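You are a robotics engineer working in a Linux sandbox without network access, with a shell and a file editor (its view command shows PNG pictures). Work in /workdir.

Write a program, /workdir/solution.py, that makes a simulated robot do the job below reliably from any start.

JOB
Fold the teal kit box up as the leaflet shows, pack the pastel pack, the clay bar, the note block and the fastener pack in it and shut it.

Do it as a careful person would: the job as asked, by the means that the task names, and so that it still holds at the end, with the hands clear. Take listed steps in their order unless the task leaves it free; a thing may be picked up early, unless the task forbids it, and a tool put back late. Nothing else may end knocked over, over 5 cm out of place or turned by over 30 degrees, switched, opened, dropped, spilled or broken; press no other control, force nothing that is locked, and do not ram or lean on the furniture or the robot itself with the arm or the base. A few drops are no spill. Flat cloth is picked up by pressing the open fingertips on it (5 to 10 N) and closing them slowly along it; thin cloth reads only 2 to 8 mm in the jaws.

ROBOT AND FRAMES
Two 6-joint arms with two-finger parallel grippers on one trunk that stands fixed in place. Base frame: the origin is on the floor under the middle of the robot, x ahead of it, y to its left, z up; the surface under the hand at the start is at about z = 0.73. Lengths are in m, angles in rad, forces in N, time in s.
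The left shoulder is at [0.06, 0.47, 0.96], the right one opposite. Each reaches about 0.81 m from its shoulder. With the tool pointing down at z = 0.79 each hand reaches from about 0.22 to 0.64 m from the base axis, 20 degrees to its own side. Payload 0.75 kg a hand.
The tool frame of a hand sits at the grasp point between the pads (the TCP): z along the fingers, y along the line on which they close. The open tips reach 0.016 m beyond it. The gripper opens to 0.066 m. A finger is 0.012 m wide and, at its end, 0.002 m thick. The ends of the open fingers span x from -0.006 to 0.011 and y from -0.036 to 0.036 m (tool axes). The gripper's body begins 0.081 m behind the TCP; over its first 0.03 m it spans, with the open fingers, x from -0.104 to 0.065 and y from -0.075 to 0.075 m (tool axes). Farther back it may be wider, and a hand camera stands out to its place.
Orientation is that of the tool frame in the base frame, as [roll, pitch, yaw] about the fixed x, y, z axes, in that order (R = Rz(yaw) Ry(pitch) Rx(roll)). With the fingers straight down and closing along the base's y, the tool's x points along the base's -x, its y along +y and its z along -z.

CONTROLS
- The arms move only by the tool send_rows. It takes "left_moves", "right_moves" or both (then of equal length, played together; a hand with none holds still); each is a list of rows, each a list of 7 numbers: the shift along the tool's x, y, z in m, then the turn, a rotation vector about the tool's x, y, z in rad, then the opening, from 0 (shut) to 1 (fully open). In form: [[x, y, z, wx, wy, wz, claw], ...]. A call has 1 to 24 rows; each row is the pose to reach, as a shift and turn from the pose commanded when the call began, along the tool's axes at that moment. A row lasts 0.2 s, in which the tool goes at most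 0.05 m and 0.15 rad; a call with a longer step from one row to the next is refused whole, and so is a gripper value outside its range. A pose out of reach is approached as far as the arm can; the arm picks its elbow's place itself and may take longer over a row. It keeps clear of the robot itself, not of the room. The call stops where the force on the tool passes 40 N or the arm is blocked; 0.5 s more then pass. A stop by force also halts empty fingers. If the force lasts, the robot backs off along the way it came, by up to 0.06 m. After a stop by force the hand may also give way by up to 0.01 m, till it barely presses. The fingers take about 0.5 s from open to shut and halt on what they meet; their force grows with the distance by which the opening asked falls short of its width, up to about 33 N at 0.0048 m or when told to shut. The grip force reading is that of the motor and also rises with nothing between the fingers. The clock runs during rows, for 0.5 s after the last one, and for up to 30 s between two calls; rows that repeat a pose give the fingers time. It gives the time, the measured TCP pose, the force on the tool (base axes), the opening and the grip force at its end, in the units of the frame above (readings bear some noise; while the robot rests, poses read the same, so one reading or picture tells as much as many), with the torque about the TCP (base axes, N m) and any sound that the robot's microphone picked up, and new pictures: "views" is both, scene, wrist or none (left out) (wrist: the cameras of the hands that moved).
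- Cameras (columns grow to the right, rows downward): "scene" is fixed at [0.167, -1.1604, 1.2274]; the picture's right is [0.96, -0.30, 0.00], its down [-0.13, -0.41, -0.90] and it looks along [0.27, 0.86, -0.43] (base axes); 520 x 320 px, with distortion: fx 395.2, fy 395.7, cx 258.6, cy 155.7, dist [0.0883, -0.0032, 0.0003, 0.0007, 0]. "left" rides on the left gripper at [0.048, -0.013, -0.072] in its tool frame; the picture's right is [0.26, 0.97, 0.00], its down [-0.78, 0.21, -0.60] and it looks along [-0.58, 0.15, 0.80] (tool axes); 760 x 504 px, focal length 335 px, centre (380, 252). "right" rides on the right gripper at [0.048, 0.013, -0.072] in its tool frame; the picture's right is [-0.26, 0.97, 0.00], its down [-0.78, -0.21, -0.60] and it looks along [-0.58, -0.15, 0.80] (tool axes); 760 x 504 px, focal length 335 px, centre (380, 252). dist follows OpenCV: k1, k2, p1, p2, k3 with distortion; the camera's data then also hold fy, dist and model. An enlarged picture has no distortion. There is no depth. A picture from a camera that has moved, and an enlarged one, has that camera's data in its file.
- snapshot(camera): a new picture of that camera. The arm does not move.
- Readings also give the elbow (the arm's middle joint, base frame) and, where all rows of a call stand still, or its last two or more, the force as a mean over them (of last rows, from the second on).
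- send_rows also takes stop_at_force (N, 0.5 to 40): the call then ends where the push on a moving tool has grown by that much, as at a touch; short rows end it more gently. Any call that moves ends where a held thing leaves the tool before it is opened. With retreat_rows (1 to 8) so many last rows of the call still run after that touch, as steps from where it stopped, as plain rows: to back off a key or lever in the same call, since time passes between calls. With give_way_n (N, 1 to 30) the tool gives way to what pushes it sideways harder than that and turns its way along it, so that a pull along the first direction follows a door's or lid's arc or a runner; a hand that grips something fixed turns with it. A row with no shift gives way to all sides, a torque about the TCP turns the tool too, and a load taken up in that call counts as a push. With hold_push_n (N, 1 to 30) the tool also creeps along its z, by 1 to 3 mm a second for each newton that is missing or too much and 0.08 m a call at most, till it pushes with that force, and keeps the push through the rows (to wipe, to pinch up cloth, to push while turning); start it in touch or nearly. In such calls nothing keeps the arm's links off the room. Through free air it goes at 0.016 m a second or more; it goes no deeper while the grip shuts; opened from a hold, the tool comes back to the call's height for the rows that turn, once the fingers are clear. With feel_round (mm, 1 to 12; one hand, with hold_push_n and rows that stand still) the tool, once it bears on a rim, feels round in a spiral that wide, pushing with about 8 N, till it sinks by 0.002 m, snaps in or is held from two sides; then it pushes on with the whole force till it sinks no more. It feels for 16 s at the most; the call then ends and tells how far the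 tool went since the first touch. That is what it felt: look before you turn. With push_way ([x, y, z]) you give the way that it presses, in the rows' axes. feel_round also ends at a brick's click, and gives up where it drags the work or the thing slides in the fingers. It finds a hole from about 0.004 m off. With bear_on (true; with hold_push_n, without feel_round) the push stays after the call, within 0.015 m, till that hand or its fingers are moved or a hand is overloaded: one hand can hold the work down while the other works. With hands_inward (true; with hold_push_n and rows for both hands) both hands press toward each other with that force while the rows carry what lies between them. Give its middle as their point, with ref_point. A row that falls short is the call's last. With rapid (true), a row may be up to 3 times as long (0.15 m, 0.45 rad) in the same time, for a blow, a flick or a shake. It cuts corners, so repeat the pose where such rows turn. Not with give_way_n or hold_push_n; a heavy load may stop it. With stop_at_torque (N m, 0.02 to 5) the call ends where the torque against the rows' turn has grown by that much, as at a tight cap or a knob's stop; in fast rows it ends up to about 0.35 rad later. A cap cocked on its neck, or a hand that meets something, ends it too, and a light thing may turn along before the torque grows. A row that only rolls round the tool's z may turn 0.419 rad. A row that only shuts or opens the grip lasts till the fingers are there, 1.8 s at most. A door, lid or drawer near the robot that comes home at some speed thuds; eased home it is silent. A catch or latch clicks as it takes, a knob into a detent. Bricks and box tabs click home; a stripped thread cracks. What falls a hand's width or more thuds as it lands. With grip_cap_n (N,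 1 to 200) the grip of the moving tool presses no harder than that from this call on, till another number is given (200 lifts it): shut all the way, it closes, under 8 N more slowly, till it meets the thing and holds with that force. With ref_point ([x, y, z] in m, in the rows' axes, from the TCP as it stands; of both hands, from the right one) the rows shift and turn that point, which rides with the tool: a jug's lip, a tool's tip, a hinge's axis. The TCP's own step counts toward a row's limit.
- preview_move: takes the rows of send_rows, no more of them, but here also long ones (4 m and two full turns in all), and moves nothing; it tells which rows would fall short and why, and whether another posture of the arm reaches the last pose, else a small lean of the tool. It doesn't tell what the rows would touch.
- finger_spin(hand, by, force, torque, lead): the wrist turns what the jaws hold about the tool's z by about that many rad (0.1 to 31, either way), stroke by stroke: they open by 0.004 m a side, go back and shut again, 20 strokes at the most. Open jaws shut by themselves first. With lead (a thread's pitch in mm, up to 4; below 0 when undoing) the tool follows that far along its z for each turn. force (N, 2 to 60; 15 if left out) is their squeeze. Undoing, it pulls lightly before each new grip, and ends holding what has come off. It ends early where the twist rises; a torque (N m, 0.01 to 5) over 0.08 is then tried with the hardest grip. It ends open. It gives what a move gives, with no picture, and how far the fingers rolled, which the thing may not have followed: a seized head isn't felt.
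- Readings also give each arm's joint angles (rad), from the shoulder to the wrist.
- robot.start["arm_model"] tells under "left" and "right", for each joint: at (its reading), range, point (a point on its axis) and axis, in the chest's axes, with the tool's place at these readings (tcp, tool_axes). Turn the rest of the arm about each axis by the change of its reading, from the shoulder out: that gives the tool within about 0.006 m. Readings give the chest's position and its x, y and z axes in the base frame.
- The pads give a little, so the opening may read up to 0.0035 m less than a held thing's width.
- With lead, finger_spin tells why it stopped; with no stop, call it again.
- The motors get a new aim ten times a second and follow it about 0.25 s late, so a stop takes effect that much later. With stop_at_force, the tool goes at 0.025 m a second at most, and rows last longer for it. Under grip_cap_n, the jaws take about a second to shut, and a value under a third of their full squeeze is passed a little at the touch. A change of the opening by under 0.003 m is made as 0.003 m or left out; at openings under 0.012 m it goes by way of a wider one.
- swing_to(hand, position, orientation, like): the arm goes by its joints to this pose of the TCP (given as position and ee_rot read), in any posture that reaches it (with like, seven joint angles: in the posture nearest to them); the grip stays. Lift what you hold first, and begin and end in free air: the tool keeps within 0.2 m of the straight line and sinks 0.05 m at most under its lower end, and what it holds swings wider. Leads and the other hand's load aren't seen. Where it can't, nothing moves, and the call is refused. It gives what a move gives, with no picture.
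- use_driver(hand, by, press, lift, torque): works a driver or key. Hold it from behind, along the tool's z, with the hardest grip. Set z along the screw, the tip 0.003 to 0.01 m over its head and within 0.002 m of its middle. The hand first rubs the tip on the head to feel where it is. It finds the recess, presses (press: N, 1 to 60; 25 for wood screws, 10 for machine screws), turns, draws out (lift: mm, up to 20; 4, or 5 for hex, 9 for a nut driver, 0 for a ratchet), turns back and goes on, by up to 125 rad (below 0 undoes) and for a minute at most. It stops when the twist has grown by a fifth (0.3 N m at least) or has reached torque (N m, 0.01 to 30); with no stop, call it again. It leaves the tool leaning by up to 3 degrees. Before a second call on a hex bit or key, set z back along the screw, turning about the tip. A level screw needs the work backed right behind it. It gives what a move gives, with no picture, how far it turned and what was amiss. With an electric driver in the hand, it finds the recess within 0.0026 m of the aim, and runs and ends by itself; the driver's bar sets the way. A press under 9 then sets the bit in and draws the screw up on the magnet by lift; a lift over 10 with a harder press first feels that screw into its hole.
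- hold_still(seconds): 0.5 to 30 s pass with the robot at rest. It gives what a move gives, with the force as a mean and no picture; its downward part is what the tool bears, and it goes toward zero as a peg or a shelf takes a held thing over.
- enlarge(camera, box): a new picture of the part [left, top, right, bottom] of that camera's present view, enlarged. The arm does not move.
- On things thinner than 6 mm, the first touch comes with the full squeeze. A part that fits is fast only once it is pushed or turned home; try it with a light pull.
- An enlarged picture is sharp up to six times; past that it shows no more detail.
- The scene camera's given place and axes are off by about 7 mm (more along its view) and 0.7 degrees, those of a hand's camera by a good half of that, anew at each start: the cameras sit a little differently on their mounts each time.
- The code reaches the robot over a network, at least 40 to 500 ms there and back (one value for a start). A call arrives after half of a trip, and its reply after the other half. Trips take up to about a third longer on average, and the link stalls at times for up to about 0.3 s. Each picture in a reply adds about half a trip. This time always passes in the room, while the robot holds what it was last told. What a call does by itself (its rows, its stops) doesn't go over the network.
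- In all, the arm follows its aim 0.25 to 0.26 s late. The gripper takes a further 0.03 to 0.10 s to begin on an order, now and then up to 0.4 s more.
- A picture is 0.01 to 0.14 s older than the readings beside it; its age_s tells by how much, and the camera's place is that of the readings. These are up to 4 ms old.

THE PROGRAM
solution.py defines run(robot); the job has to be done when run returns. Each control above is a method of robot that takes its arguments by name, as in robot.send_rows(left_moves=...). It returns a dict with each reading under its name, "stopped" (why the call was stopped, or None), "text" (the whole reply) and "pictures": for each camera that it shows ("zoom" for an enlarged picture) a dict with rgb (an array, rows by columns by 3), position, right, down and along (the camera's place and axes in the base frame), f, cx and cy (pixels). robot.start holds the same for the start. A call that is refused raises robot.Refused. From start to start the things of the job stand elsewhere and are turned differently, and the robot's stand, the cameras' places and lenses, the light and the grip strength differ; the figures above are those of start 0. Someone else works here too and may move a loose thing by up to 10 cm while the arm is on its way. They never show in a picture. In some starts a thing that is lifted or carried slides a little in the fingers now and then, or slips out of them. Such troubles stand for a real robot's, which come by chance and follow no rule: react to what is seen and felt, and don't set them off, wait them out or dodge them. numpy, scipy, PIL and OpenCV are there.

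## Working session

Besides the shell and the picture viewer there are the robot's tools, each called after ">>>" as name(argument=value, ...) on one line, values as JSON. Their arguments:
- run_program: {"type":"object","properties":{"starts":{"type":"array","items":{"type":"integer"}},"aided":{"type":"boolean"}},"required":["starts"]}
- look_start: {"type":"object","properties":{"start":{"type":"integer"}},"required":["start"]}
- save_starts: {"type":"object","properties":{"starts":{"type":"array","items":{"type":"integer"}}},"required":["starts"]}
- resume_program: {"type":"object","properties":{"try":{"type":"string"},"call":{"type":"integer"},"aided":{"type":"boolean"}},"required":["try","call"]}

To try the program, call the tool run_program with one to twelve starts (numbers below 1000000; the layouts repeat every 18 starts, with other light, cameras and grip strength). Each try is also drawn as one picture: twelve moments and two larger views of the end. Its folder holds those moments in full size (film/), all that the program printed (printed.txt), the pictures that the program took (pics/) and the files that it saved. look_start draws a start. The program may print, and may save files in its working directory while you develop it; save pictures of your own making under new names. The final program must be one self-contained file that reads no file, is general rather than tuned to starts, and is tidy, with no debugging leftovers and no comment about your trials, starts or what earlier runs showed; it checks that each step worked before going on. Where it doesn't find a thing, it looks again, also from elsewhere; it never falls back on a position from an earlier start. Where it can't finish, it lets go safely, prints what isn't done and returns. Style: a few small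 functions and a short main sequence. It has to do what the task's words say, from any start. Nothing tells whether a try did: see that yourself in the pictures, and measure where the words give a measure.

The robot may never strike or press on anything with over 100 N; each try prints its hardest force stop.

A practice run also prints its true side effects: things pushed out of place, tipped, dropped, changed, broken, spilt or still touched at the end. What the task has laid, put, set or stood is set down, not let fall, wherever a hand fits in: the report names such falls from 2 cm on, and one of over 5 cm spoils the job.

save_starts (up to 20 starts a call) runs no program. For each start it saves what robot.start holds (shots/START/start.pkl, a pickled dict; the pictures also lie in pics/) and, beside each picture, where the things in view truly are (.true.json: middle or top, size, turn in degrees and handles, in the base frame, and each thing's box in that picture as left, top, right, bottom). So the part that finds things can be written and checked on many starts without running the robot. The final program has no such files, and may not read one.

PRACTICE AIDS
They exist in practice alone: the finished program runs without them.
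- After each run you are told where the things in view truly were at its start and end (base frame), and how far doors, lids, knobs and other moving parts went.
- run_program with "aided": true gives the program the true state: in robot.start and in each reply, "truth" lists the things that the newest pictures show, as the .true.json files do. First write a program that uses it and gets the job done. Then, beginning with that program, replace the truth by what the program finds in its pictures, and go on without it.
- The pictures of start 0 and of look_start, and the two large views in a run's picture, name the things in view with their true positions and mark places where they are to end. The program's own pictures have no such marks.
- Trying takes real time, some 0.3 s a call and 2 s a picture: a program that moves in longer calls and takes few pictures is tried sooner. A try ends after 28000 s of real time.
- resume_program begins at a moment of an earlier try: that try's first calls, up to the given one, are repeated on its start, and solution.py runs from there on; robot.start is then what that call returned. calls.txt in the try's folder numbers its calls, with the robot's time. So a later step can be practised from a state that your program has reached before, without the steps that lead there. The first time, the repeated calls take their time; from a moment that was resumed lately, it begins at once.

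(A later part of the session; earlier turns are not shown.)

```bash
cd /workdir && wc -l src/*.py && cat build.sh && cat src/10_core.py src/20_box.py
```

```text
  324 src/10_core.py
  107 src/20_box.py
  185 src/30_vision.py
   60 src/40_survey.py
  115 src/45_track.py
   72 src/47_goods.py
  184 src/50_moves.py
  333 src/55_fold.py
  127 src/60_pack.py
   82 src/70_main.py
 1589 total
#!/bin/bash
# usage: build.sh experiment.py [checkpoint.pkl|-] [UPTO]
cd /workdir; cat src/*.py dev/debug.py > solution.py
if [ -n "$2" -a "$2" != "-" ]; then echo "CK='$(base64 -w0 $2)'" >> solution.py; fi
if [ -n "$3" ]; then echo "UPTO=$3" >> solution.py; fi
cat $1 >> solution.py; python3 -m py_compile solution.py
"""Folds the kit box, packs the four goods and shuts it. Lengths are in mm, fold angles in degrees."""
from collections import namedtuple
from contextlib import suppress
from functools import partial

import cv2
import numpy as np
from scipy.spatial.transform import Rotation


class Failed(Exception):
    """A step could not be finished."""


class Stopped(Failed):
    """The robot ended a move early."""


# ---------------------------------------------------------------- geometry

def vec(*v):
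    return np.array(v, float)


def unit(v):
    return np.asarray(v, float) / np.linalg.norm(v)


def rotv(v):
    return cv2.Rodrigues(np.asarray(v, float))[0]


def logr(R):
    return Rotation.from_matrix(R).as_rotvec()


def turn(axis, rad):
    c, s = np.cos(rad), np.sin(rad)
    return np.array(([[1, 0, 0], [0, c, -s], [0, s, c]], [[c, 0, s], [0, 1, 0], [-s, 0, c]],
                     [[c, -s, 0], [s, c, 0], [0, 0, 1]])[axis])


def Rx(deg):
    return turn(0, np.radians(deg))


def Ry(deg):
    return turn(1, np.radians(deg))


def Rz(deg):
    return turn(2, np.radians(deg))


def cos(deg):
    return np.cos(np.radians(deg))


def sin(deg):
    return np.sin(np.radians(deg))


def heading(deg):
    return vec(cos(deg), sin(deg), 0)


def gauss_newton(residual, x, sigma, mean, scale, steps=5):
    """Robust least squares with a Gaussian prior; gives the estimate, its covariance and the residuals."""
    x = np.array(x, float)
    for _ in range(steps):
        r = residual(x)
        J = np.array([(residual(x + e * 0.02) - r) / 0.02 for e in np.eye(len(x))]).T
        w = 0.25 / (1 + (r / scale) ** 2) / max(1, scale)
        H = J.T @ (J * w[:, None]) + np.diag(sigma ** -2.0)
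        x = x - np.linalg.solve(H, J.T @ (w * r) + (x - mean) / sigma ** 2)
    return x, np.linalg.inv(H), residual(x)


# ---------------------------------------------------------------- arms

# The point between the fingertips' ends, the tool's axes, the opening and the force to bear with (N).
Pose = namedtuple("Pose", "p R gap push", defaults=(np.zeros(3),))
OPEN, FULL_GRIP = 66.0, 200
TIP = vec(3.4, 0, 15.8)                  # the fingertips' end, from the TCP
DOWN = np.diag([-1.0, 1.0, -1.0])
LINKS = np.array([(0, 0, 0), (60, 0, 300), (200, 0, 0), (100, 0, 0), (100, 0, 0), (99.8, 0, 0)])
FLANGE = np.array([[0, 0, 1.0], [0, 1, 0], [-1, 0, 0]])
LOW = vec(-3.0, -1.75, 0.3, -2.9, -1.75, -2.9)
HIGH = vec(3.0, 1.205, 3.05, 2.9, 2.15, 2.9)
STIFFNESS = vec(70, 215, 185, 75, 110, 30)


def axes(toward, lean, camera):
    """Tool axes: the wrist leans by `lean` to the heading `toward`, the camera's side faces the heading `camera`."""
    return Rz(toward) @ Ry(lean) @ Rz(camera - toward - 180) @ DOWN


def shifted(pose, shift):
    return pose._replace(p=pose.p + shift, push=np.zeros(3))


def raised(pose, height):
    return shifted(pose, vec(0, 0, height))


def backed(pose, distance):
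    return shifted(pose, -distance * pose.R[:, 2])


class Arm:
    """Kinematics of one arm. Joint values are those of the motors; `offset` turns them into true angles."""

    def __init__(self, name, reading):
        self.name, self.side = name, 1 if name == "left" else -1
        self.shoulder = vec(60, 470 * self.side, 960)
        self.offset, self.mount, self.white = np.zeros(6), np.zeros(6), np.ones(3)
        self.read(reading)
        self.gap = self.width
        self.adopt_reading()

    def read(self, reading):
        p = 1000 * vec(*reading[self.name + "_position"])
        R = Rotation.from_euler("xyz", reading[self.name + "_ee_rot"]).as_matrix()
        self.joints = list(reading[self.name + "_joint angles"])
        q = vec(*self.joints)[[0, 1, 3, 4, 5, 6]] * (-self.side, 1, 1, -self.side, 1, -self.side)
        self.q = self.refine(p + R @ TIP, R, q)
        self.width = 1000 * reading[self.name + "_gripper_width"]
        self.force, self.grip = vec(*reading[self.name + "_ft_force"]), reading[self.name + "_gripper_force"]

    def adopt_reading(self):
        """Makes the place where the arm has got to its goal."""
        self.goal, self.lean, self.trim, self.push = self.q, np.zeros(6), np.zeros(6), np.zeros(3)
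        self.sent = self.command(self.q)

    def chain(self, q):
        p, R, points, axes = self.shoulder, np.eye(3), [], []
        for axis, angle, link in zip((2, 1, 1, 0, 1, 0), q - vec(0, 0, np.pi / 2, 0, 0, 0), LINKS):
            points.append(p)
            axes.append(R[:, axis])
            R = R @ turn(axis, angle)
            p = p + R @ link
        R = R @ FLANGE
        return p + R @ TIP, R, np.array(points), np.array(axes)

    def refine(self, p, R, q):
        for _ in range(12):
            p0, R0, points, axes = self.chain(q)
            e = np.r_[(p - p0) / 300, logr(R @ R0.T)]
            if np.abs(e).max() < 1e-5:
                break
            J = np.vstack([np.cross(axes, p0 - points).T / 300, axes.T])
            d = np.linalg.solve(J.T @ J + 1e-4 * np.eye(6), J.T @ e)
            q = q + d * min(1, 0.3 / np.abs(d).max())
        return q

    def tip(self, q):
        """True pose of the fingertips at these motor angles."""
        return self.chain(q + self.offset / 1000)[:2]

    @property
    def pose(self):
        return Pose(*self.tip(self.goal), self.gap, self.push)

    @property
    def miss(self):
        """How far the fingertips are from their goal."""
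        return np.linalg.norm(self.tip(self.goal)[0] - self.tip(self.q)[0])

    def solve(self, p, R, near=None):
        """Motor angles for a true pose, or None out of reach. `near` picks the wrist's posture."""
        w = p - R @ (TIP + vec(0, 0, 199.8)) - self.shoulder
        upper, span = np.hypot(60, 300), np.linalg.norm(w)
        if span > upper + 299:
            return None
        rise = np.arcsin(w[2] / span) + np.arccos((upper ** 2 + span ** 2 - 300 ** 2) / (2 * upper * span))
        pitch = np.pi - np.arccos((upper ** 2 + 300 ** 2 - span ** 2) / (600 * upper)) - rise
        waist, shoulder = np.arctan2(w[1], w[0]), np.arctan2(300, 60) - rise
        M = (turn(2, waist) @ turn(1, pitch)).T @ R @ FLANGE.T
        options = [vec(waist, shoulder, pitch + np.pi / 2 - shoulder, np.arctan2(s * M[1, 0], -s * M[2, 0]),
                       s * np.arccos(np.clip(M[0, 0], -1, 1)), np.arctan2(s * M[0, 1], s * M[0, 2]))
                   - self.offset / 1000 for s in (1, -1)]
        q = options[0] if near is None else min(options, key=lambda o: abs(o[3] - near[3]))
        return q if (q > LOW).all() and (q < HIGH).all() else None

    def reaches(self, pose):
        """Whether the pose is within reach with the elbow still bent and the shoulder able to give the push."""
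        q = self.solve(pose.p, pose.R)
        return q is not None and q[2] > 0.62 and (q + sum(self.friction(q)) + self.strain(q, pose.push))[1] < HIGH[1]

    def first_reached(self, poses):
        """The first of the poses that is within reach, else the last."""
        return next(filter(self.reaches, poses), poses[-1])

    def friction(self, q):
        """Half width of the band in which each joint comes to rest, and the lead that makes up for its sag."""
        tip, _, points, axes = self.chain(q)
        weight = sum(share * np.cross(axes, p - points)[:, 2] * (np.arange(6) <= last) for share, p, last in
                     ((0.5, points[2], 1), (0.35, points[4], 2), (0.15, tip, 4))) / 1000
        return ((vec(4.8, 4, 5, 2.7, 2.5, 6) + 24 * np.abs(weight)) / 1000, vec(0, 60, 62, 320, 140, 0) * weight / 1000)

    def strain(self, q, push):
        """How far the soft joints give under a push."""
        tip, _, points, axes = self.chain(q)
        return np.cross(axes, tip - points) @ push / 1000 / STIFFNESS

    def command(self, q):
        """Makes q the goal; gives the TCP pose to command so that the tip gets there and bears with `push`."""
        step = q - self.goal
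        self.lean = np.clip(self.lean + step / 0.0015, -1, 1)
        self.trim *= np.exp(-np.abs(step[:3]).sum() / 0.6)
        self.goal = q
        band, sag = self.friction(q)
        p, R = self.chain(q + self.lean * band + sag + self.strain(q, self.push) + self.trim)[:2]
        return p - R @ TIP, R


class Hands:
    """Moves the two arms along paths given in the base frame."""

    def __init__(self, robot):
        self.robot = robot
        self.left, self.right = Arm("left", robot.start), Arm("right", robot.start)
        self.clicks, self.bare_table = 0, None

    def play(self, paths, **options):
        """paths: arm -> list of (motor angles, opening, push), a row each."""
        rows = []
        for i in range(max(map(len, paths.values()))):
            steps = {}
            for arm, path in paths.items():
                q, arm.gap, arm.push = path[min(i, len(path) - 1)]
                (p0, R0), (p, R) = rows[-1][arm][:2] if rows else arm.sent, arm.command(q)
                steps[arm] = (p0, R0, p - p0, logr(R0.T @ R))
            count = 1 + int(max(max(np.linalg.norm(d) / 48, np.linalg.norm(w) / 0.145) for _, _, d, w in steps.values()))
            rows += [{arm: (p + f * d, R @ rotv(f * w), arm.gap) for arm, (p, R, d, w) in steps.items()}
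                     for f in np.arange(1, count + 1) / count]
        for first in range(0, len(rows), 24):
            self.send(rows[first:first + 24], options)

    def send(self, rows, options):
        moves = {}
        for arm in rows[0]:
            (p0, R0), arm.sent = arm.sent, rows[-1][arm][:2]
            moves[arm.name + "_moves"] = np.array([[*(R0.T @ (p - p0) / 1000), *logr(R0.T @ R), np.clip(gap / OPEN, 0, 1)]
                                                   for p, R, gap in (row[arm] for row in rows)]).tolist()
        reply = self.robot.send_rows(**moves, **options)
        self.clicks += reply["text"].count("click")
        for arm in (self.left, self.right):
            arm.read(reply)
        DEBUG_LOG(self, reply)
        short = [arm for arm in rows[0] if reply["stopped"] or arm.name + " hand out of reach" in reply["text"]]
        if short:
            for arm in short:
                arm.adopt_reading()
            self.realign()
            raise Stopped(reply["stopped"] or f"the {short[0].name} hand fell short")

    def realign(self):
        """Makes the robot's commanded poses those that are reckoned with here: rows only add to them, and stops alter them."""
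        for arm in (self.left, self.right):
            p, R = arm.sent
            with suppress(self.robot.Refused):
                arm.read(self.robot.swing_to(hand=arm.name, position=(p / 1000).tolist(), like=arm.joints,
                                             orientation=Rotation.from_matrix(R).as_euler("xyz").tolist()))

    @staticmethod
    def straight(arm, poses, speed):
        """Rows along straight lines through the poses, at `speed` mm a row."""
        q, path = arm.goal, []
        here = arm.pose
        for pose in poses:
            w = logr(here.R.T @ pose.R)
            count = int(np.ceil(max(np.linalg.norm(pose.p - here.p) / speed, np.linalg.norm(w) / min(0.125, speed / 70), 0.1)))
            for f in np.arange(1, count + 1) / count:
                q = arm.solve(here.p + f * (pose.p - here.p), here.R @ rotv(f * w), q)
                if q is None:
                    raise Failed(f"the {arm.name} hand cannot reach {np.round(pose.p)}")
                path.append((q, here.gap + f * (pose.gap - here.gap), here.push + f * (pose.push - here.push)))
            here = pose
        return path

    @staticmethod
    def by_joints(arm, pose):
        """Rows that take the joints evenly to a pose."""
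        q = arm.solve(pose.p, pose.R)
        if q is None:
            raise Failed(f"the {arm.name} hand cannot reach {np.round(pose.p)}")
        fine = [arm.goal + f * (q - arm.goal) for f in np.linspace(0, 1, 13)]
        tips = [arm.tip(a) for a in fine]
        most = max(max(np.linalg.norm(b[0] - a[0]) / 32, np.linalg.norm(logr(a[1].T @ b[1])) / 0.11)
                   for a, b in zip(tips, tips[1:]))
        count = int(12 * most) + 1
        return [(arm.goal + (q - arm.goal) * (i + 1) / count, pose.gap, pose.push) for i in range(count)]

    def line(self, arm, *poses, speed=20, **options):
        self.play({arm: self.straight(arm, poses, speed)}, **options)

    def insist(self, arm, *poses, speed=20):
        """Works through the poses; after a stop it goes on from the nearest of them."""
        for _ in range(3):
            try:
                return self.line(arm, *poses, speed=speed)
            except Stopped:
                poses = poses[int(np.argmin([np.linalg.norm(pose.p - arm.pose.p) for pose in poses])):]
        raise Failed(f"the {arm.name} hand is blocked")

    def swing(self, arm, pose):
        self.play({arm: self.by_joints(arm, pose)})

    def stay(self, arm, gap=None, rows=2, **options):
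        self.play({arm: [(arm.goal, arm.gap if gap is None else gap, arm.push)] * rows}, **options)

    def settle(self, arm, within=1.2):
        """Corrects what friction has left between the goal and the reading, unless the hand is held back."""
        for _ in range(3):
            error = arm.goal - arm.q
            if not within < arm.miss < 14:
                break
            band = arm.friction(arm.goal)[0]
            wrong = np.abs(error) > vec(0.7, 0.7, 1, 3, 2, 5) / 1000
            lean = np.where(wrong, np.sign(error), arm.lean)
            arm.trim += np.where(lean == arm.lean, error * wrong, -0.25 * lean * band)
            arm.lean = lean
            self.stay(arm)


# ---------------------------------------------------------------- the box

TABLE, CARD = 730.0, 3.0


def _across(half):
    return half + [(u, -v) for u, v in half[::-1]]


def _panels():
    """name: (parent, a point of the crease, its axis, outline) on the flat blank; x runs to the lid, y to the left."""
    panels = {
        "floor": (None, None, None, _across([(-66.5, 81.5), (66.5, 81.5)])),
        "front": ("floor", (-66.5, 0), (0, 1), _across([(-109.6, 83), (-66.5, 83)])),
        "top": ("front", (-109.6, 0), (0, 1), _across([(-116.3, 78.5), (-109.6, 78.5)])),
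        "inner": ("top", (-116.3, 0), (0, 1), _across([(-157, 76.7), (-116.3, 78.5)])),
        "back": ("floor", (66.5, 0), (0, -1), _across([(66.5, 83), (109.6, 83)])),
        "lid": ("back", (109.6, 0), (0, -1), _across([(109.6, 78), (232.3, 78)])),
        "flap": ("lid", (232.3, 0), (0, -1), _across([(232.3, 72.7), (266.6, 61)])),
    }
    for s in (1, -1):
        for name, parent, point, axis, outline in (
            ("side", "floor", (0, 81.5), (s, 0), [(-64.5, 81.5), (-64.5, 124.6), (63.2, 124.6), (63.2, 81.5)]),
            ("front ear", ("side", s), (-63.2, 0), (0, 1),
             [(-117.4, 83.6), (-117.4, 112.6), (-98.5, 122.4), (-63.2, 122.4), (-63.2, 83.6)]),
            ("back ear", ("side", s), (63.2, 0), (0, -1), [(63.2, 85), (63.2, 122.7), (93, 122.7), (112, 113), (112, 85)]),
            ("wing", "lid", (0, 77.1), (s, 0),
             [(114.7, 77.1), (117, 86.5), (125.7, 96.3), (138, 104.8), (154, 112.7), (211.8, 112.7), (225.7, 77.1)]),
        ):
            panels[name, s] = (parent, (point[0], point[1] * s), axis, [(u, v * s) for u, v in outline])
    return panels


def _rim_samples():
    """Points along every panel's outline: panel number, place and direction on the blank."""
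    rows = []
    for k, (_, _, _, outline) in enumerate(PANELS.values()):
        for a, b in zip(np.array(outline, float), np.roll(outline, -1, 0)):
            length = np.linalg.norm(b - a)
            count = int((length - 3) / 4 + 0.5)
            rows += [[k, *(a + (b - a) * (1.5 + (i + 0.5) / count * (length - 3)) / length), *unit(b - a)]
                     for i in range(count)]
    return np.array(rows)


PANELS = _panels()
RIM = _rim_samples()


class Place:
    """Where a thing stands: the middle of its underside, and how it is turned."""

    def __init__(self, x, y, yaw, z):
        self.x, self.y, self.yaw, self.z = x, y, yaw, z
        self.origin, self.R = vec(x, y, z), Rz(yaw)

    def pose(self, p, R, gap, push=(0, 0, 0)):
        """A pose of the fingertips, from the thing's frame into the base frame."""
        return Pose(self.origin + self.R @ np.asarray(p, float), self.R @ R, gap, self.R @ np.asarray(push, float))

    def local(self, p):
        return (p - self.origin) @ self.R


class Box(Place):
    """Where the box's floor lies and how far each crease is folded."""

    def __init__(self, x, y, yaw, z=TABLE, folds=None):
        super().__init__(x, y, yaw, z)
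        self.folds = dict(folds or {})

    def fold(self, name):
        return self.folds.get(name, 0)

    def folded(self, folds):
        return Box(self.x, self.y, self.yaw, self.z, {**self.folds, **folds})

    def moved(self, x, y, yaw):
        return Box(x, y, yaw, self.z, self.folds)

    def point(self, name, u, v, w=0):
        """A point of the blank (w from its middle plane, up) on that panel, in the box's frame."""
        R, t = self.frames()[name]
        return self.local(t + R @ vec(u, v, w))

    def frames(self):
        """name -> (R, t), which take a point of the flat blank's middle plane into the base frame."""
        frames = {"floor": (self.R, self.origin + vec(0, 0, CARD / 2))}
        for name, (parent, point, axis, _) in PANELS.items():
            if parent:
                R, c = rotv(np.radians(self.fold(name)) * vec(*axis, 0)), vec(*point, 0)
                Rp, tp = frames[parent]
                frames[name] = (Rp @ R, tp + Rp @ (c - R @ c))
        return frames

    def place(self, panel, points):
        """Points of the blank, each on the panel of the given number, in the base frame."""
        frames = self.frames()
        R, t = (np.array([frames[name][i] for name in PANELS]) for i in (0, 1))
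        return np.einsum("nij,nj->ni", R[panel], points) + t[panel]

    def solids(self):
        """The corners of each panel's two faces."""
        return [np.array([(u, v, z) for z in (-CARD / 2, CARD / 2) for u, v in PANELS[name][3]]) @ R.T + t
                for name, (R, t) in self.frames().items()]
```

```bash
cd /workdir && cat src/50_moves.py src/55_fold.py
```

```text
# ---------------------------------------------------------------- handling card

def by_finger(box, point, toward, lean, gap, push=(0, 0, 0), tilt=0):
    """The pose in which the finger on the side `toward` has its tip at the point; the jaws open along that heading."""
    R = Rx(tilt) @ axes(toward, lean, toward + 90 * np.sign(sin(-135 - toward)))
    y = R[:, 1] * np.sign(R[:, 1] @ heading(toward))
    return box.pose(vec(*point) - y * gap / 2, R, gap, push)


def on_panel(box, name, point, fingers, camera, gap):
    """The pose that straddles a panel; the point and the directions of fingers and camera are those on the flat blank."""
    R, t = box.frames()[name]
    z = unit((*fingers, 0))
    y = unit(np.cross(z, (*camera, 0)))
    return Pose(t + R @ vec(*point, 0), R @ np.array([np.cross(y, z), y, z]).T, gap)


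def tipped(box, pose, u, angle):
    """The pose after the box has been tipped backward (forward if negative) about its crease at u."""
    R, crease = box.R @ Ry(angle) @ box.R.T, box.origin + box.R @ vec(u, 0, CARD / 2)
    return pose._replace(p=crease + R @ (pose.p - crease), R=R @ pose.R)


def chord(box, name, point, crease, toward):
    """Length and slope of the line from a crease on the table to a point of the blank."""
    d = box.point(name, *point) - vec(*crease, CARD / 2)
    return np.hypot(d @ heading(toward), d[2]), np.degrees(np.arctan2(d[2], d @ heading(toward)))


def touch(hands, arm, pose):
    """Comes down on the card and bears on it with the pose's push."""
    hands.swing(arm, raised(pose, 110))
    hands.line(arm, raised(pose, 55))
    check_unmoved(hands)
    hands.line(arm, raised(pose, 8))
    hands.line(arm, pose, speed=3)


def hold_down(hands, arm, box, hold, change=(0, 0, 0, 12, 0, 0)):
    """Pins the card to the table with the shut fingers. `hold` is u, v, their axes and the force; reach may change it."""
    touch(hands, arm, arm.first_reached([box.pose((u, v, CARD + 1), axes(*lean), 1.5, (0, 0, -force))
                                         for u, v, *lean, force in np.linspace(hold, np.add(hold, change), 13)]))


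def let_go(hands, arm):
    pose = arm.pose
    hands.line(arm, raised(pose, 6), speed=3)
    hands.line(arm, raised(backed(pose, 50), 70))


def pinch(hands, arm, pose, *then, force=FULL_GRIP):
    """Comes down over the card with the jaws as open as in the pose, goes on through `then`, and shuts them on it."""
    hands.swing(arm, backed(pose, 85))
    hands.line(arm, backed(pose, 40))
    hands.settle(arm)
    check_unmoved(hands)
    hands.line(arm, pose, *then, speed=10)
    hands.stay(arm, 0, 3 if force == FULL_GRIP else 7, grip_cap_n=force)
    if not 0.8 < arm.width < 14:
        raise Failed("the card is not in the jaws")


def hold_front(hands, arm, box):
    """Holds the box by its locked front wall, leaning aside to leave the room over it to the other hand."""
    pinch(hands, arm, box.pose((-63, 40 * arm.side, 31), axes(90 * arm.side, 42 if arm.side > 0 else 20, -90), 26), force=14)
    hands.line(arm, arm.pose._replace(push=vec(0, 0, -8)))


def release(hands, arm, gap):
    hands.play({arm: [(arm.goal, gap, np.zeros(3))] * 2}, grip_cap_n=FULL_GRIP)
    hands.line(arm, backed(arm.pose, 80))


def take_a_set(hands):
    """Waits while a crease that is held bent loses some of its spring."""
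    hands.robot.hold_still(seconds=12)


def withdraw(hands):
    """Lets go of whatever the hands hold and takes them clear, whatever they were doing."""
    for arm in (hands.right, hands.left):
        if arm.pose.p[2] < TABLE + 200:
            with suppress(Failed, hands.robot.Refused):
                hands.play({arm: [(arm.goal, min(OPEN, arm.width + 12), np.zeros(3))] * 3}, grip_cap_n=FULL_GRIP)
            with suppress(Failed, hands.robot.Refused):
                hands.line(arm, backed(arm.pose, 60), raised(backed(arm.pose, 60), 60), speed=10)


class Arc:
    """The arc on which a panel turns up from the table: where its crease is, which way it lies, how far it reaches."""

    def __init__(self, box, crease, toward, reach, moment, tilt=0):
        self.box, self.crease, self.toward, self.reach = box, vec(*crease, CARD / 2), toward, reach
        self.lift, self.tilt = moment / reach, tilt

    def along(self, angle):
        return heading(self.toward) * cos(angle) + (0, 0, sin(angle))

    def pose(self, angle, depth, lean, gap, push=(0, 0, 0), clear=0):
        """The outer finger against the panel's edge, with its tip `depth` beyond it, or `clear` farther out."""
        edge = self.crease + self.reach * self.along(angle) - CARD / 2 * self.along(angle + 90)
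        tip = edge - depth * self.along(max(angle, 85 - lean)) + clear * heading(self.toward)
        return by_finger(self.box, tip, self.toward, lean, gap, push, self.tilt)

    def turn_up(self, hands, arm, rest, angle, leans, gap):
        """Presses a fingertip on the edge and lifts it by friction until the tip is under it and turns it on."""
        first = min(15, self.reach * sin(rest))

        def pose(a, clear=0):
            depth = np.interp(a, (rest + 25, rest + 55), (first, 15 if first > 2 else first))
            press = (3 + 2.3 * self.lift) * np.interp(a, (25, 75), (1 - first / 30, 0 if first > 2 else 1))
            lift = self.lift * np.interp(a, (rest, rest + 14, 60, 90), (0, 1, 1, 1.4))
            push = lift * self.along(a + 90) - max(press, 11 * (a == 0)) * self.along(a)
            lean = np.interp(a, (rest + 20, angle), leans)
            return arm.first_reached([self.pose(a, depth, lean + more, gap, push * (not clear), clear) for more in range(20)])

        start, down = pose(rest, 5 + first / 4), vec(0, 0, -3 * (first < 15))
        hands.swing(arm, backed(start, 70))
        hands.line(arm, backed(start, 7))
        hands.settle(arm)
        hands.line(arm, start._replace(push=down), speed=2)
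        hands.line(arm, pose(rest)._replace(push=pose(rest).push + down), speed=1.5)
        angles = np.linspace(rest + np.degrees(8 / self.reach), angle, int((angle - rest) / 11) + 1)
        hands.line(arm, *map(pose, angles), speed=16)
        REP(hands, self.box, 'turned', 'scene')
        return pose


# ---------------------------------------------------------------- moving the box

# Where the box is worked on: its x, the y that it need not pass, its turn, and the room that it needs to its left.
Station = namedtuple("Station", "x y yaw room")


def free_y(box, room, obstacles):
    """The greatest y at which the box has that much room to its left; a back ear that stands out may brush things."""
    rim = box.folded({("back ear", 1): 0}).place(RIM[:, 0].astype(int), np.c_[RIM[:, 1:3], np.zeros(len(RIM))])
    d = obstacles[:, None] - rim[(rim[:, 2] < box.z + 40) & (rim[:, 1] > box.y + 50)]
    return box.y + d[..., 1][np.abs(d[..., 0]) < 8].min(initial=np.inf) - room


def lies_flat(box):
    return box.fold(("side", -1)) < 70


def slide(hands, box, goal):
    """Slides the box to the goal: under the fingertips while it lies flat, later by its right side."""
    way = [goal.moved(*((goal.x, box.y) if goal.y > box.y else (box.x, goal.y)), goal.yaw), goal]
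    if lies_flat(box):
        def press(b, drag=np.zeros(3)):
            return b.pose((50, -10, CARD), axes(0, 0, -90), OPEN)._replace(push=drag + (0, 0, -8))

        touch(hands, hands.right, press(box))
        for before, after in zip([box] + way, way):
            step = after.origin - before.origin
            drag = 4.5 * step / max(np.linalg.norm(step), 4)
            hands.line(hands.right, press(before, drag), press(after, drag), speed=10)
        hands.stay(hands.right)
        let_go(hands, hands.right)
    else:
        def grip(b, gap=0):
            return on_panel(b, ("side", -1), (0, -104), (0, 1), (-1, 0), gap)

        pinch(hands, hands.right, grip(box, 26))
        hands.line(hands.right, *map(grip, way), speed=12)
        release(hands, hands.right, 22)


def bring(hands, box, station):
    """Moves the box to the station unless it is there or its lid is over. The flat blank is placed roughly, unturned."""
    if box.fold("back") + box.fold("lid") > 110:
        return box
    for _ in range(4):
        yaw, slack = (box.yaw, 22) if lies_flat(box) else (station.yaw, 9)
        y = min(station.y, free_y(box.moved(station.x + 4, box.y, yaw), station.room, clutter(hands, box)))
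        DEBUG("  bring", box.x, box.y, box.yaw, "to", station.x, y)
        if -5 < box.x - station.x < 5 + slack and -slack < box.y - y < 5 and abs(box.yaw - yaw) < 4:
            return box
        goal = box.moved(station.x + 4, y - 1, yaw)
        slide(hands, box, goal)
        box = observe(hands, goal, {})
    raise Failed("the box does not go where there is room to work on it")


# ---------------------------------------------------------------- sides and ears

def fold_side(hands, box, s):
    """Prises the left (s = 1) or the right (s = -1) side off the table or, if it stands off, folds it past square."""
    pusher, holder = (hands.left, hands.right)[::s]
    hold_down(hands, holder, box, (10, 0, -65, 25, 115, 16) if s > 0 else (10, 35, 100, 40, 190, 16))
    arc, rest = Arc(box, (-15, 81.5 * s), 90 * s, 43.1, 200), box.fold(("side", s))
    if rest < 4:
        back = [arc.turn_up(hands, pusher, 0, 42, (9, 9), 56)(38, 16)]
        folds = {("side", s): 18}
    else:
        pose = arc.turn_up(hands, pusher, rest, 147, (14, 37), 36)
        hands.settle(pusher, 2)
        take_a_set(hands)
        REP(hands, box, 'set', 'scene')
        back = [pose(a, 1) for a in (125, 110, 95, 80)] + [pose(70, 8)]
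        folds = {("side", s): 88, ("front ear", s): -18, ("back ear", s): -18}
    hands.line(pusher, *back, raised(back[-1], 70), speed=12)
    let_go(hands, holder)
    return box.folded(folds)


def twist_ear(hands, box, end, s):
    """Twists a front (end = -1) or back (end = 1) ear well past square while the left hand holds the box."""
    def grip(angle, gap=0):
        return on_panel(box.folded({name: angle}), name, (end * 102, s * 106), (0.17 * end, -s), (end * s, 0), gap)

    name = ("front ear" if end < 0 else "back ear", s)
    if end < 0:
        hold_down(hands, hands.left, box, (138, 92, 115, 28, -150, 10))
    else:
        hold_front(hands, hands.left, box)
    rest = max(box.fold(name), -18)
    pinch(hands, hands.right, grip(box.fold(name), 26)._replace(R=grip(rest).R))
    REP(hands, box, 'pinched')
    hands.line(hands.right, *map(grip, np.linspace(rest, 149, 12)))
    REP(hands, box, 'twisted', 'scene')
    take_a_set(hands)
    hands.line(hands.right, *map(grip, np.linspace(149, 90, 6)))
    release(hands, hands.right, 22)
    release(hands, hands.left, 18 * (end > 0))
    return box.folded({name: 88})


def push_ear(hands, box):
    """Pushes the left back ear well past square with the shut fingers, as two hands have no room to twist it."""
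    def against(angle, lean, clear):
        R, inward = axes(108, lean, -90), heading(-angle - 90)
        flank = np.array([(x * (4.9 + 0.3 * d), y * (3 + 0.425 * d), 20 - d) for d in (0, 20) for x in (1, -1) for y in (1, -1)])
        standoff = (flank @ R.T @ inward).max() + CARD / 2 + clear
        tip = vec(63.2, 81.5, 38) + 36 * heading(-angle) - standoff * inward + 20 * R[:, 2]
        return box.pose(tip, R, 1.5, 1.6 * inward * (angle > 0 and not clear))

    def pose(angle, clear=0):
        return hands.left.first_reached([against(angle, lean, clear) for lean in range(26, 37)])

    rest = box.fold(("back ear", 1))
    hold_front(hands, hands.right, box)
    hands.swing(hands.left, raised(pose(rest, 9), 70))
    hands.line(hands.left, pose(rest, 9))
    hands.line(hands.left, *map(pose, np.linspace(rest, 149, 12)), speed=8)
    hands.settle(hands.left, 1.5)
    REP(hands, box, 'pushed', 'scene')
    if hands.left.miss > 8:
        raise Failed("the ear does not give way")
    take_a_set(hands)
    hands.line(hands.left, pose(130, 1), pose(110, 1), pose(90, 1), pose(75, 3), backed(pose(75, 3), 70), speed=12)
    release(hands, hands.right, 26)
    return box.folded({("back ear", 1): 88})


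# ---------------------------------------------------------------- the front wall

def crease_front(hands, box):
    """Pins the front wall and tips the box's body up over it, so that the wall stands off the table afterwards."""
    hold_down(hands, hands.left, box, (-82, -15, 130, 33, 175, 16))
    grip = on_panel(box, ("side", -1), (35, -104), (-0.36, 1), (-1, 0), 24)
    pinch(hands, hands.right, grip)
    arc = [tipped(box, grip._replace(gap=0), -66.5, -a) for a in np.linspace(0, 54, 7)]
    hands.line(hands.right, *arc, speed=12)
    REP(hands, box, 'tipped', 'scene')
    take_a_set(hands)
    hands.line(hands.right, *arc[:3:-1], speed=12)
    let_go(hands, hands.left)
    hands.line(hands.right, *arc[3::-1], speed=12)
    release(hands, hands.right, grip.gap)
    return box.folded({"front": 30})


def on_inner_wall(box, folds, radius, lean, gap, push=(0, 0, 0), clear=0):
    """The far fingertip on the inner wall's outer face, `radius` from its crease; folds: front, top and inner."""
    point = box.folded(dict(zip(("front", "top", "inner"), folds))).point("inner", -116.3 - radius, -42, -CARD / 2 - clear)
    return by_finger(box, point, 0, -lean, gap, push, 16)


def hold_floor(hands, box):
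    """The left hand pins the floor, clear of the left side, of the front wall's panels and of the right hand."""
    hold_down(hands, hands.left, box, (42, 20, 111, 26, 225, 21), change=(-16, -12, -10, 9, 0, -9))


def raise_front(hands, box):
    """Bends the front wall upright and lets it back, so that a fingertip can get behind it."""
    hold_floor(hands, box)
    reach, rest = chord(box, "inner", (-157, 0), (-66.5, 0), 180)
    pose = Arc(box, (-66.5, -42), 180, reach, 260, tilt=16).turn_up(hands, hands.right, rest, 96, (2, 15), OPEN)
    take_a_set(hands)
    back = [pose(85, 1), pose(70, 1), pose(55, 1), pose(48, 6)]
    hands.line(hands.right, *back, raised(back[-1], 50), speed=12)
    let_go(hands, hands.left)
    return box.folded({"front": 52, "top": 4})


def astride(box, top, inner, radius, lean, push=(0, 0, 0)):
    """The far fingertip on the inner wall, with the near finger just behind the upright front wall."""
    far = box.local(on_inner_wall(box, (90, top, inner), radius, 0, 0).p)
    return on_inner_wall(box, (90, top, inner), radius, lean, (far[0] + 68) / cos(lean) + 3, push)


def roll_over(hands, box):
    """Pushes the front wall upright by the inner wall and rolls that over the ears, all with one fingertip."""
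    arm, rest = hands.right, [box.fold(name) for name in ("front", "top", "inner")]
    start = on_inner_wall(box, rest, 33, 14, 2, clear=20)
    hands.swing(arm, raised(start, 50))
    hands.line(arm, start)
    hands.settle(arm)
    hands.line(arm, on_inner_wall(box, rest, 33, 14, 2, clear=6), speed=5)
    hands.insist(arm, on_inner_wall(box, np.maximum((70, 3, 3), rest), 34, 18, 20, (2, 0, 0), 2), speed=6)
    for folds, gap, push in (((89, 10, 10), 50, (3, 0, -1)), ((89, 30, 13), 60, (3, 0, -4)), ((88, 50, 13), 60, (1, 0, -6)),
                             ((86, 68, 13), 60, (0, 0, -7)), ((86, 85, 13), 60, (-1, 0, -7)), ((88, 96, 17), 60, (-2, 0, -7))):
        hands.insist(arm, on_inner_wall(box, np.maximum(folds, rest), 34, 18, gap, push), speed=6)
        REP(hands, box, str(folds), 'right')
    hands.insist(arm, *[astride(box, 96, inner, radius, lean, (0, 0, -9))
                        for inner, radius, lean in ((30, 37, 12), (44, 41, 5), (56, 43, -3))], speed=5)


def roll_again(hands, box):
    """For a wall that is curled over already: the near finger raises it and the far one comes down on it."""
    Arc(box, (-66.5, -42), 180, 45, 200, tilt=16).turn_up(hands, hands.right, box.fold("front"), 84, (8, 22), OPEN)
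    for top, inner, lean, push in ((40, 42, 28, (3, 0, 0)), (57, 60, 22, (3, 0, -3)), (68, 72, 13, (2, 0, -6)), (78, 82, 2, (1, 0, -7))):
        hands.insist(hands.right, astride(box, top, inner, 28, lean, push), speed=5)
        REP(hands, box, 'again', 'right')


def squeeze_front(hands, box):
    """Squeezes the inner wall against the front wall, low down."""
    arm = hands.right
    hands.insist(arm, box.pose((-62, -42, 7), Rx(16) @ axes(0, 3, -90), 0), speed=3)
    hands.stay(arm, 0, 4)
    REP(hands, box, 'squeezed', 'right')
    if not 6 < arm.width < 16:
        raise Failed("the inner wall has not come down")


def press_front(hands, box, meanwhile=lambda: None):
    """Presses on the front wall's top, lightly at first and then so hard that the inner wall goes right down."""
    arm, top = hands.left, box.pose((-60, 25, 51), axes(90, 35, 90), 1.5)
    hands.swing(arm, raised(backed(top, 30), 30))
    hands.line(arm, raised(top, 6))
    hands.settle(arm)
    check_unmoved(hands)
    hands.line(arm, top._replace(push=vec(0, 0, -10)), speed=3)
    meanwhile()
    for force in (18, 26):
        hands.line(arm, top._replace(push=vec(0, 0, -force)), speed=3)
        hands.stay(arm)
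        REP(hands, box, f'press {force} clicks {hands.clicks}', 'left')
    hands.line(arm, raised(top, 4), raised(backed(top, 30), 30))
    return box.folded({"front": 89, "top": 88, "inner": 92})


def lock_front(hands, box):
    """Brings the inner wall down and presses its tabs into the floor's slots while the squeeze on it is eased."""
    def ease():
        for force in (12, 7, 4):
            hands.stay(hands.right, 0, 6, grip_cap_n=force)

    if box.fold("front") > 75 and box.fold("inner") > 70:
        pinch(hands, hands.right, box.pose((-60, -42, 8), Rx(16) @ axes(0, 0, -90), 40))
    else:
        hold_floor(hands, box)
        (roll_over if box.fold("top") + box.fold("inner") < 70 else roll_again)(hands, box)
        squeeze_front(hands, box)
        let_go(hands, hands.left)
    for _ in range(3):
        pressed = press_front(hands, box, ease)
        if hands.clicks:
            break
        hands.stay(hands.right, 15, grip_cap_n=FULL_GRIP)
        hands.stay(hands.right, 0, 4)
    release(hands, hands.right, 30)
    return pressed if hands.clicks else box.folded({"front": 52, "top": 40, "inner": 68})


# ---------------------------------------------------------------- back wall, wings and flap

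def crease_back(hands, box):
    """Tips the box's body backward by its front wall, so that the back wall and the lid stand off the table afterwards."""
    grip = box.pose((-63, -42, 26), axes(0, 0, -90), 32)
    pinch(hands, hands.right, grip)
    arc = [tipped(box, grip._replace(gap=0, push=vec(0, 0, -2)), 66.5, a) for a in np.linspace(0, 54, 7)]
    hands.line(hands.right, *arc, speed=12)
    REP(hands, box, 'tipped', 'scene')
    take_a_set(hands)
    hands.line(hands.right, *arc[::-1], speed=12)
    release(hands, hands.right, grip.gap)
    return box.folded({"back": 22})


def wing_grip(box, s, back, lid, angle, gap=0):
    """The grip on a wing's far corner. The hand tilts outward as the wing turns, to keep the inner finger off the lid."""
    tilt = np.interp(angle, (40, 135), (0, 40))
    return on_panel(box.folded({"back": back, "lid": lid, ("wing", s): angle}), ("wing", s), (203, 103 * s),
                    (-cos(tilt), -s * sin(tilt)), (0, s), gap)


def raise_back(hands, box):
    """Folds the back wall up by the right wing, and bends the lid's crease so far that the lid stays up."""
    arm = hands.right
    hold_down(hands, hands.left, box, (-15, 12, 100, 32, 90, 20))
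    reach, rest = chord(box, ("wing", -1), (218.7, -95), (66.5, 0), 0)
    Arc(box, (66.5, -95), 0, reach, 200).turn_up(hands, arm, rest, 100, (8, 4), 40)
    hands.line(arm, wing_grip(box, -1, 91, 6, 0, 12), speed=6)
    hands.stay(arm, 0, 4)
    REP(hands, box, 'pinched', 'scene')
    take_a_set(hands)
    hands.line(arm, *[wing_grip(box, -1, back, lid, 0) for back, lid in ((88, 20), (70, 42), (50, 62), (55, 34))], speed=8)
    release(hands, arm, 30)
    let_go(hands, hands.left)
    return box.folded({"back": 47, "lid": 26})


def fold_wing(hands, box, s):
    """Pulls the lid upright by a wing and twists the wing well past square."""
    def grip(angle, gap=0):
        f = np.interp(angle, (30, 110), (0, 1))
        return wing_grip(box, s, 58 - 6 * f, 36 - 10 * f, angle, gap)

    arm, rest = hands.right, box.fold(("wing", s))
    hold_front(hands, hands.left, box)
    corner = wing_grip(box, s, box.fold("back"), box.fold("lid"), rest).p
    pinch(hands, arm, Pose(corner, Rx(12 * (s > 0)) @ grip(rest).R, 40), grip(rest, 10))
    REP(hands, box, 'pinched', 'scene')
    hands.line(arm, *map(grip, np.linspace(rest, 163, 13)))
    REP(hands, box, 'twisted', 'scene')
    take_a_set(hands)
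    hands.line(arm, *map(grip, np.linspace(163, 100, 6)))
    release(hands, arm, 20)
    release(hands, hands.left, 18)
    return box.folded({("wing", s): 92})


def fold_flap(hands, box):
    """Twists the flap past square while the lid goes back, out of the way of the goods."""
    def grip(back, lid, flap, gap=0):
        return on_panel(box.folded({"back": back, "lid": lid, "flap": flap}), "flap", (247, -10), (-1, 0), (0, -1), gap)

    arm, rest = hands.right, box.fold("flap")
    hold_front(hands, hands.left, box)
    upright = grip(58, 36, rest, 10)
    pinch(hands, arm, Pose(grip(box.fold("back"), box.fold("lid"), rest).p, upright.R, 44), upright)
    REP(hands, box, 'pinched', 'scene')
    hands.line(arm, *[grip(58 - 50 * f, 36 - 36 * f, rest + f * (130 - rest)) for f in np.linspace(0, 1, 13)])
    REP(hands, box, 'twisted', 'scene')
    hands.line(arm, grip(8, 0, 118), grip(8, 0, 105))
    release(hands, arm, 24)
    release(hands, hands.left, 18)
    return box.folded({"back": 11, "lid": 20, "flap": 66})


# ---------------------------------------------------------------- shutting

def on_lid(box, back, lid, along, lean, gap=OPEN, push=(0, 0, 0)):
    """The far fingertip on the lid's outer face, `along` from its hinge."""
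    point = box.folded({"back": back, "lid": lid}).point("lid", 109.6 + along, -15, -CARD / 2)
    return by_finger(box, point, 0, lean, gap, push, 10)


def on_flap(box, lid, flap, lean, gap, push):
    """The near fingertip on the flap's outer face."""
    point = box.folded({"back": 89, "lid": lid, "flap": flap}).point("flap", 252.3, -15, -CARD / 2)
    return by_finger(box, point, 180, -lean, gap, push, 10)


def lower_lid(hands, box):
    """Brings the lid over until the flap hangs above the front wall, and keeps it there under one fingertip."""
    arm = hands.right
    reach, rest = chord(box, "lid", (232.3, 0), (66.5, 0), 0)
    if rest < 95:
        hold_front(hands, hands.left, box)
        Arc(box, (66.5, -15), 0, reach - 2, 200, tilt=20).turn_up(hands, arm, rest, max(85, rest + 22), (2, 2), OPEN)
        hands.line(arm, on_lid(box, 75, 32, 104, 5), on_lid(box, 85, 40, 108, 5, push=(-1, 0, -1)),
                   on_lid(box, 90, 49, 106, 5, push=(-1, 0, -1)), speed=8)
        REP(hands, box, 'half', 'scene')
        release(hands, hands.left, 14)
    else:
        touch(hands, arm, on_lid(box, box.fold("back"), box.fold("lid"), 104, 5))
    hands.line(arm, on_lid(box, 89, 58, 106, 3, push=(0, 0, -1)), speed=5)


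def tuck_flap(hands, box):
    """Tucks the flap in behind the front wall, with the left hand as a stop behind the box."""
    stop = box.pose((82, 25, 33), axes(90, 40, -90), 1.5)
    over = shifted(raised(backed(stop, 50), 50), box.R @ vec(15, 0, 0))
    hands.line(hands.left, raised(hands.left.pose, 30))
    hands.swing(hands.left, over)
    hands.line(hands.left, shifted(stop, box.R @ vec(8, 0, 0)))
    hands.settle(hands.left)
    hands.line(hands.left, stop, speed=3)
    REP(hands, box, 'stop', 'scene')
    poses = [on_flap(box, lid, flap, lean, gap, (force, 0, -1)) for lid, flap, lean, gap, force in
             ((58, 66, 0, 34, 0), (63, 88, -5, 40, 1), (69, 108, -9, 44, 3), (75, 110, -10, 48, 3), (79, 105, -10, 52, 2))]
    poses += [on_lid(box, 90, lid, 72, lean, gap, (0, 0, -4)) for lid, lean, gap in ((80, -3, 62), (84, 4, OPEN), (87, 8, OPEN))]
    for pose in poses:
        hands.play({hands.left: [(hands.left.goal, 1.5, pose.push * (-1, -1, 0))],
                    hands.right: hands.straight(hands.right, [pose], 5)})
        REP(hands, box, 'tuck', 'scene')
    hands.line(hands.left, shifted(stop, box.R @ vec(12, 0, 0)), over)


def shut(hands, box):
    """Shuts the lid and presses it level; a lid that is nearly shut is only pressed, and a little lower."""
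    if box.fold("back") + box.fold("lid") < 168:
        lower_lid(hands, box)
        tuck_flap(hands, box)
        hands.line(hands.right, on_lid(box, 90, 90, 72, 8, push=(0, 0, -4)), speed=2)
    else:
        touch(hands, hands.right, on_lid(box, 90, 92, 100, 12, push=(0, 0, -4)))
    REP(hands, box, 'level', 'scene')
    take_a_set(hands)
    let_go(hands, hands.right)
    return box.folded({"back": 87, "lid": 93, "flap": 86})
```

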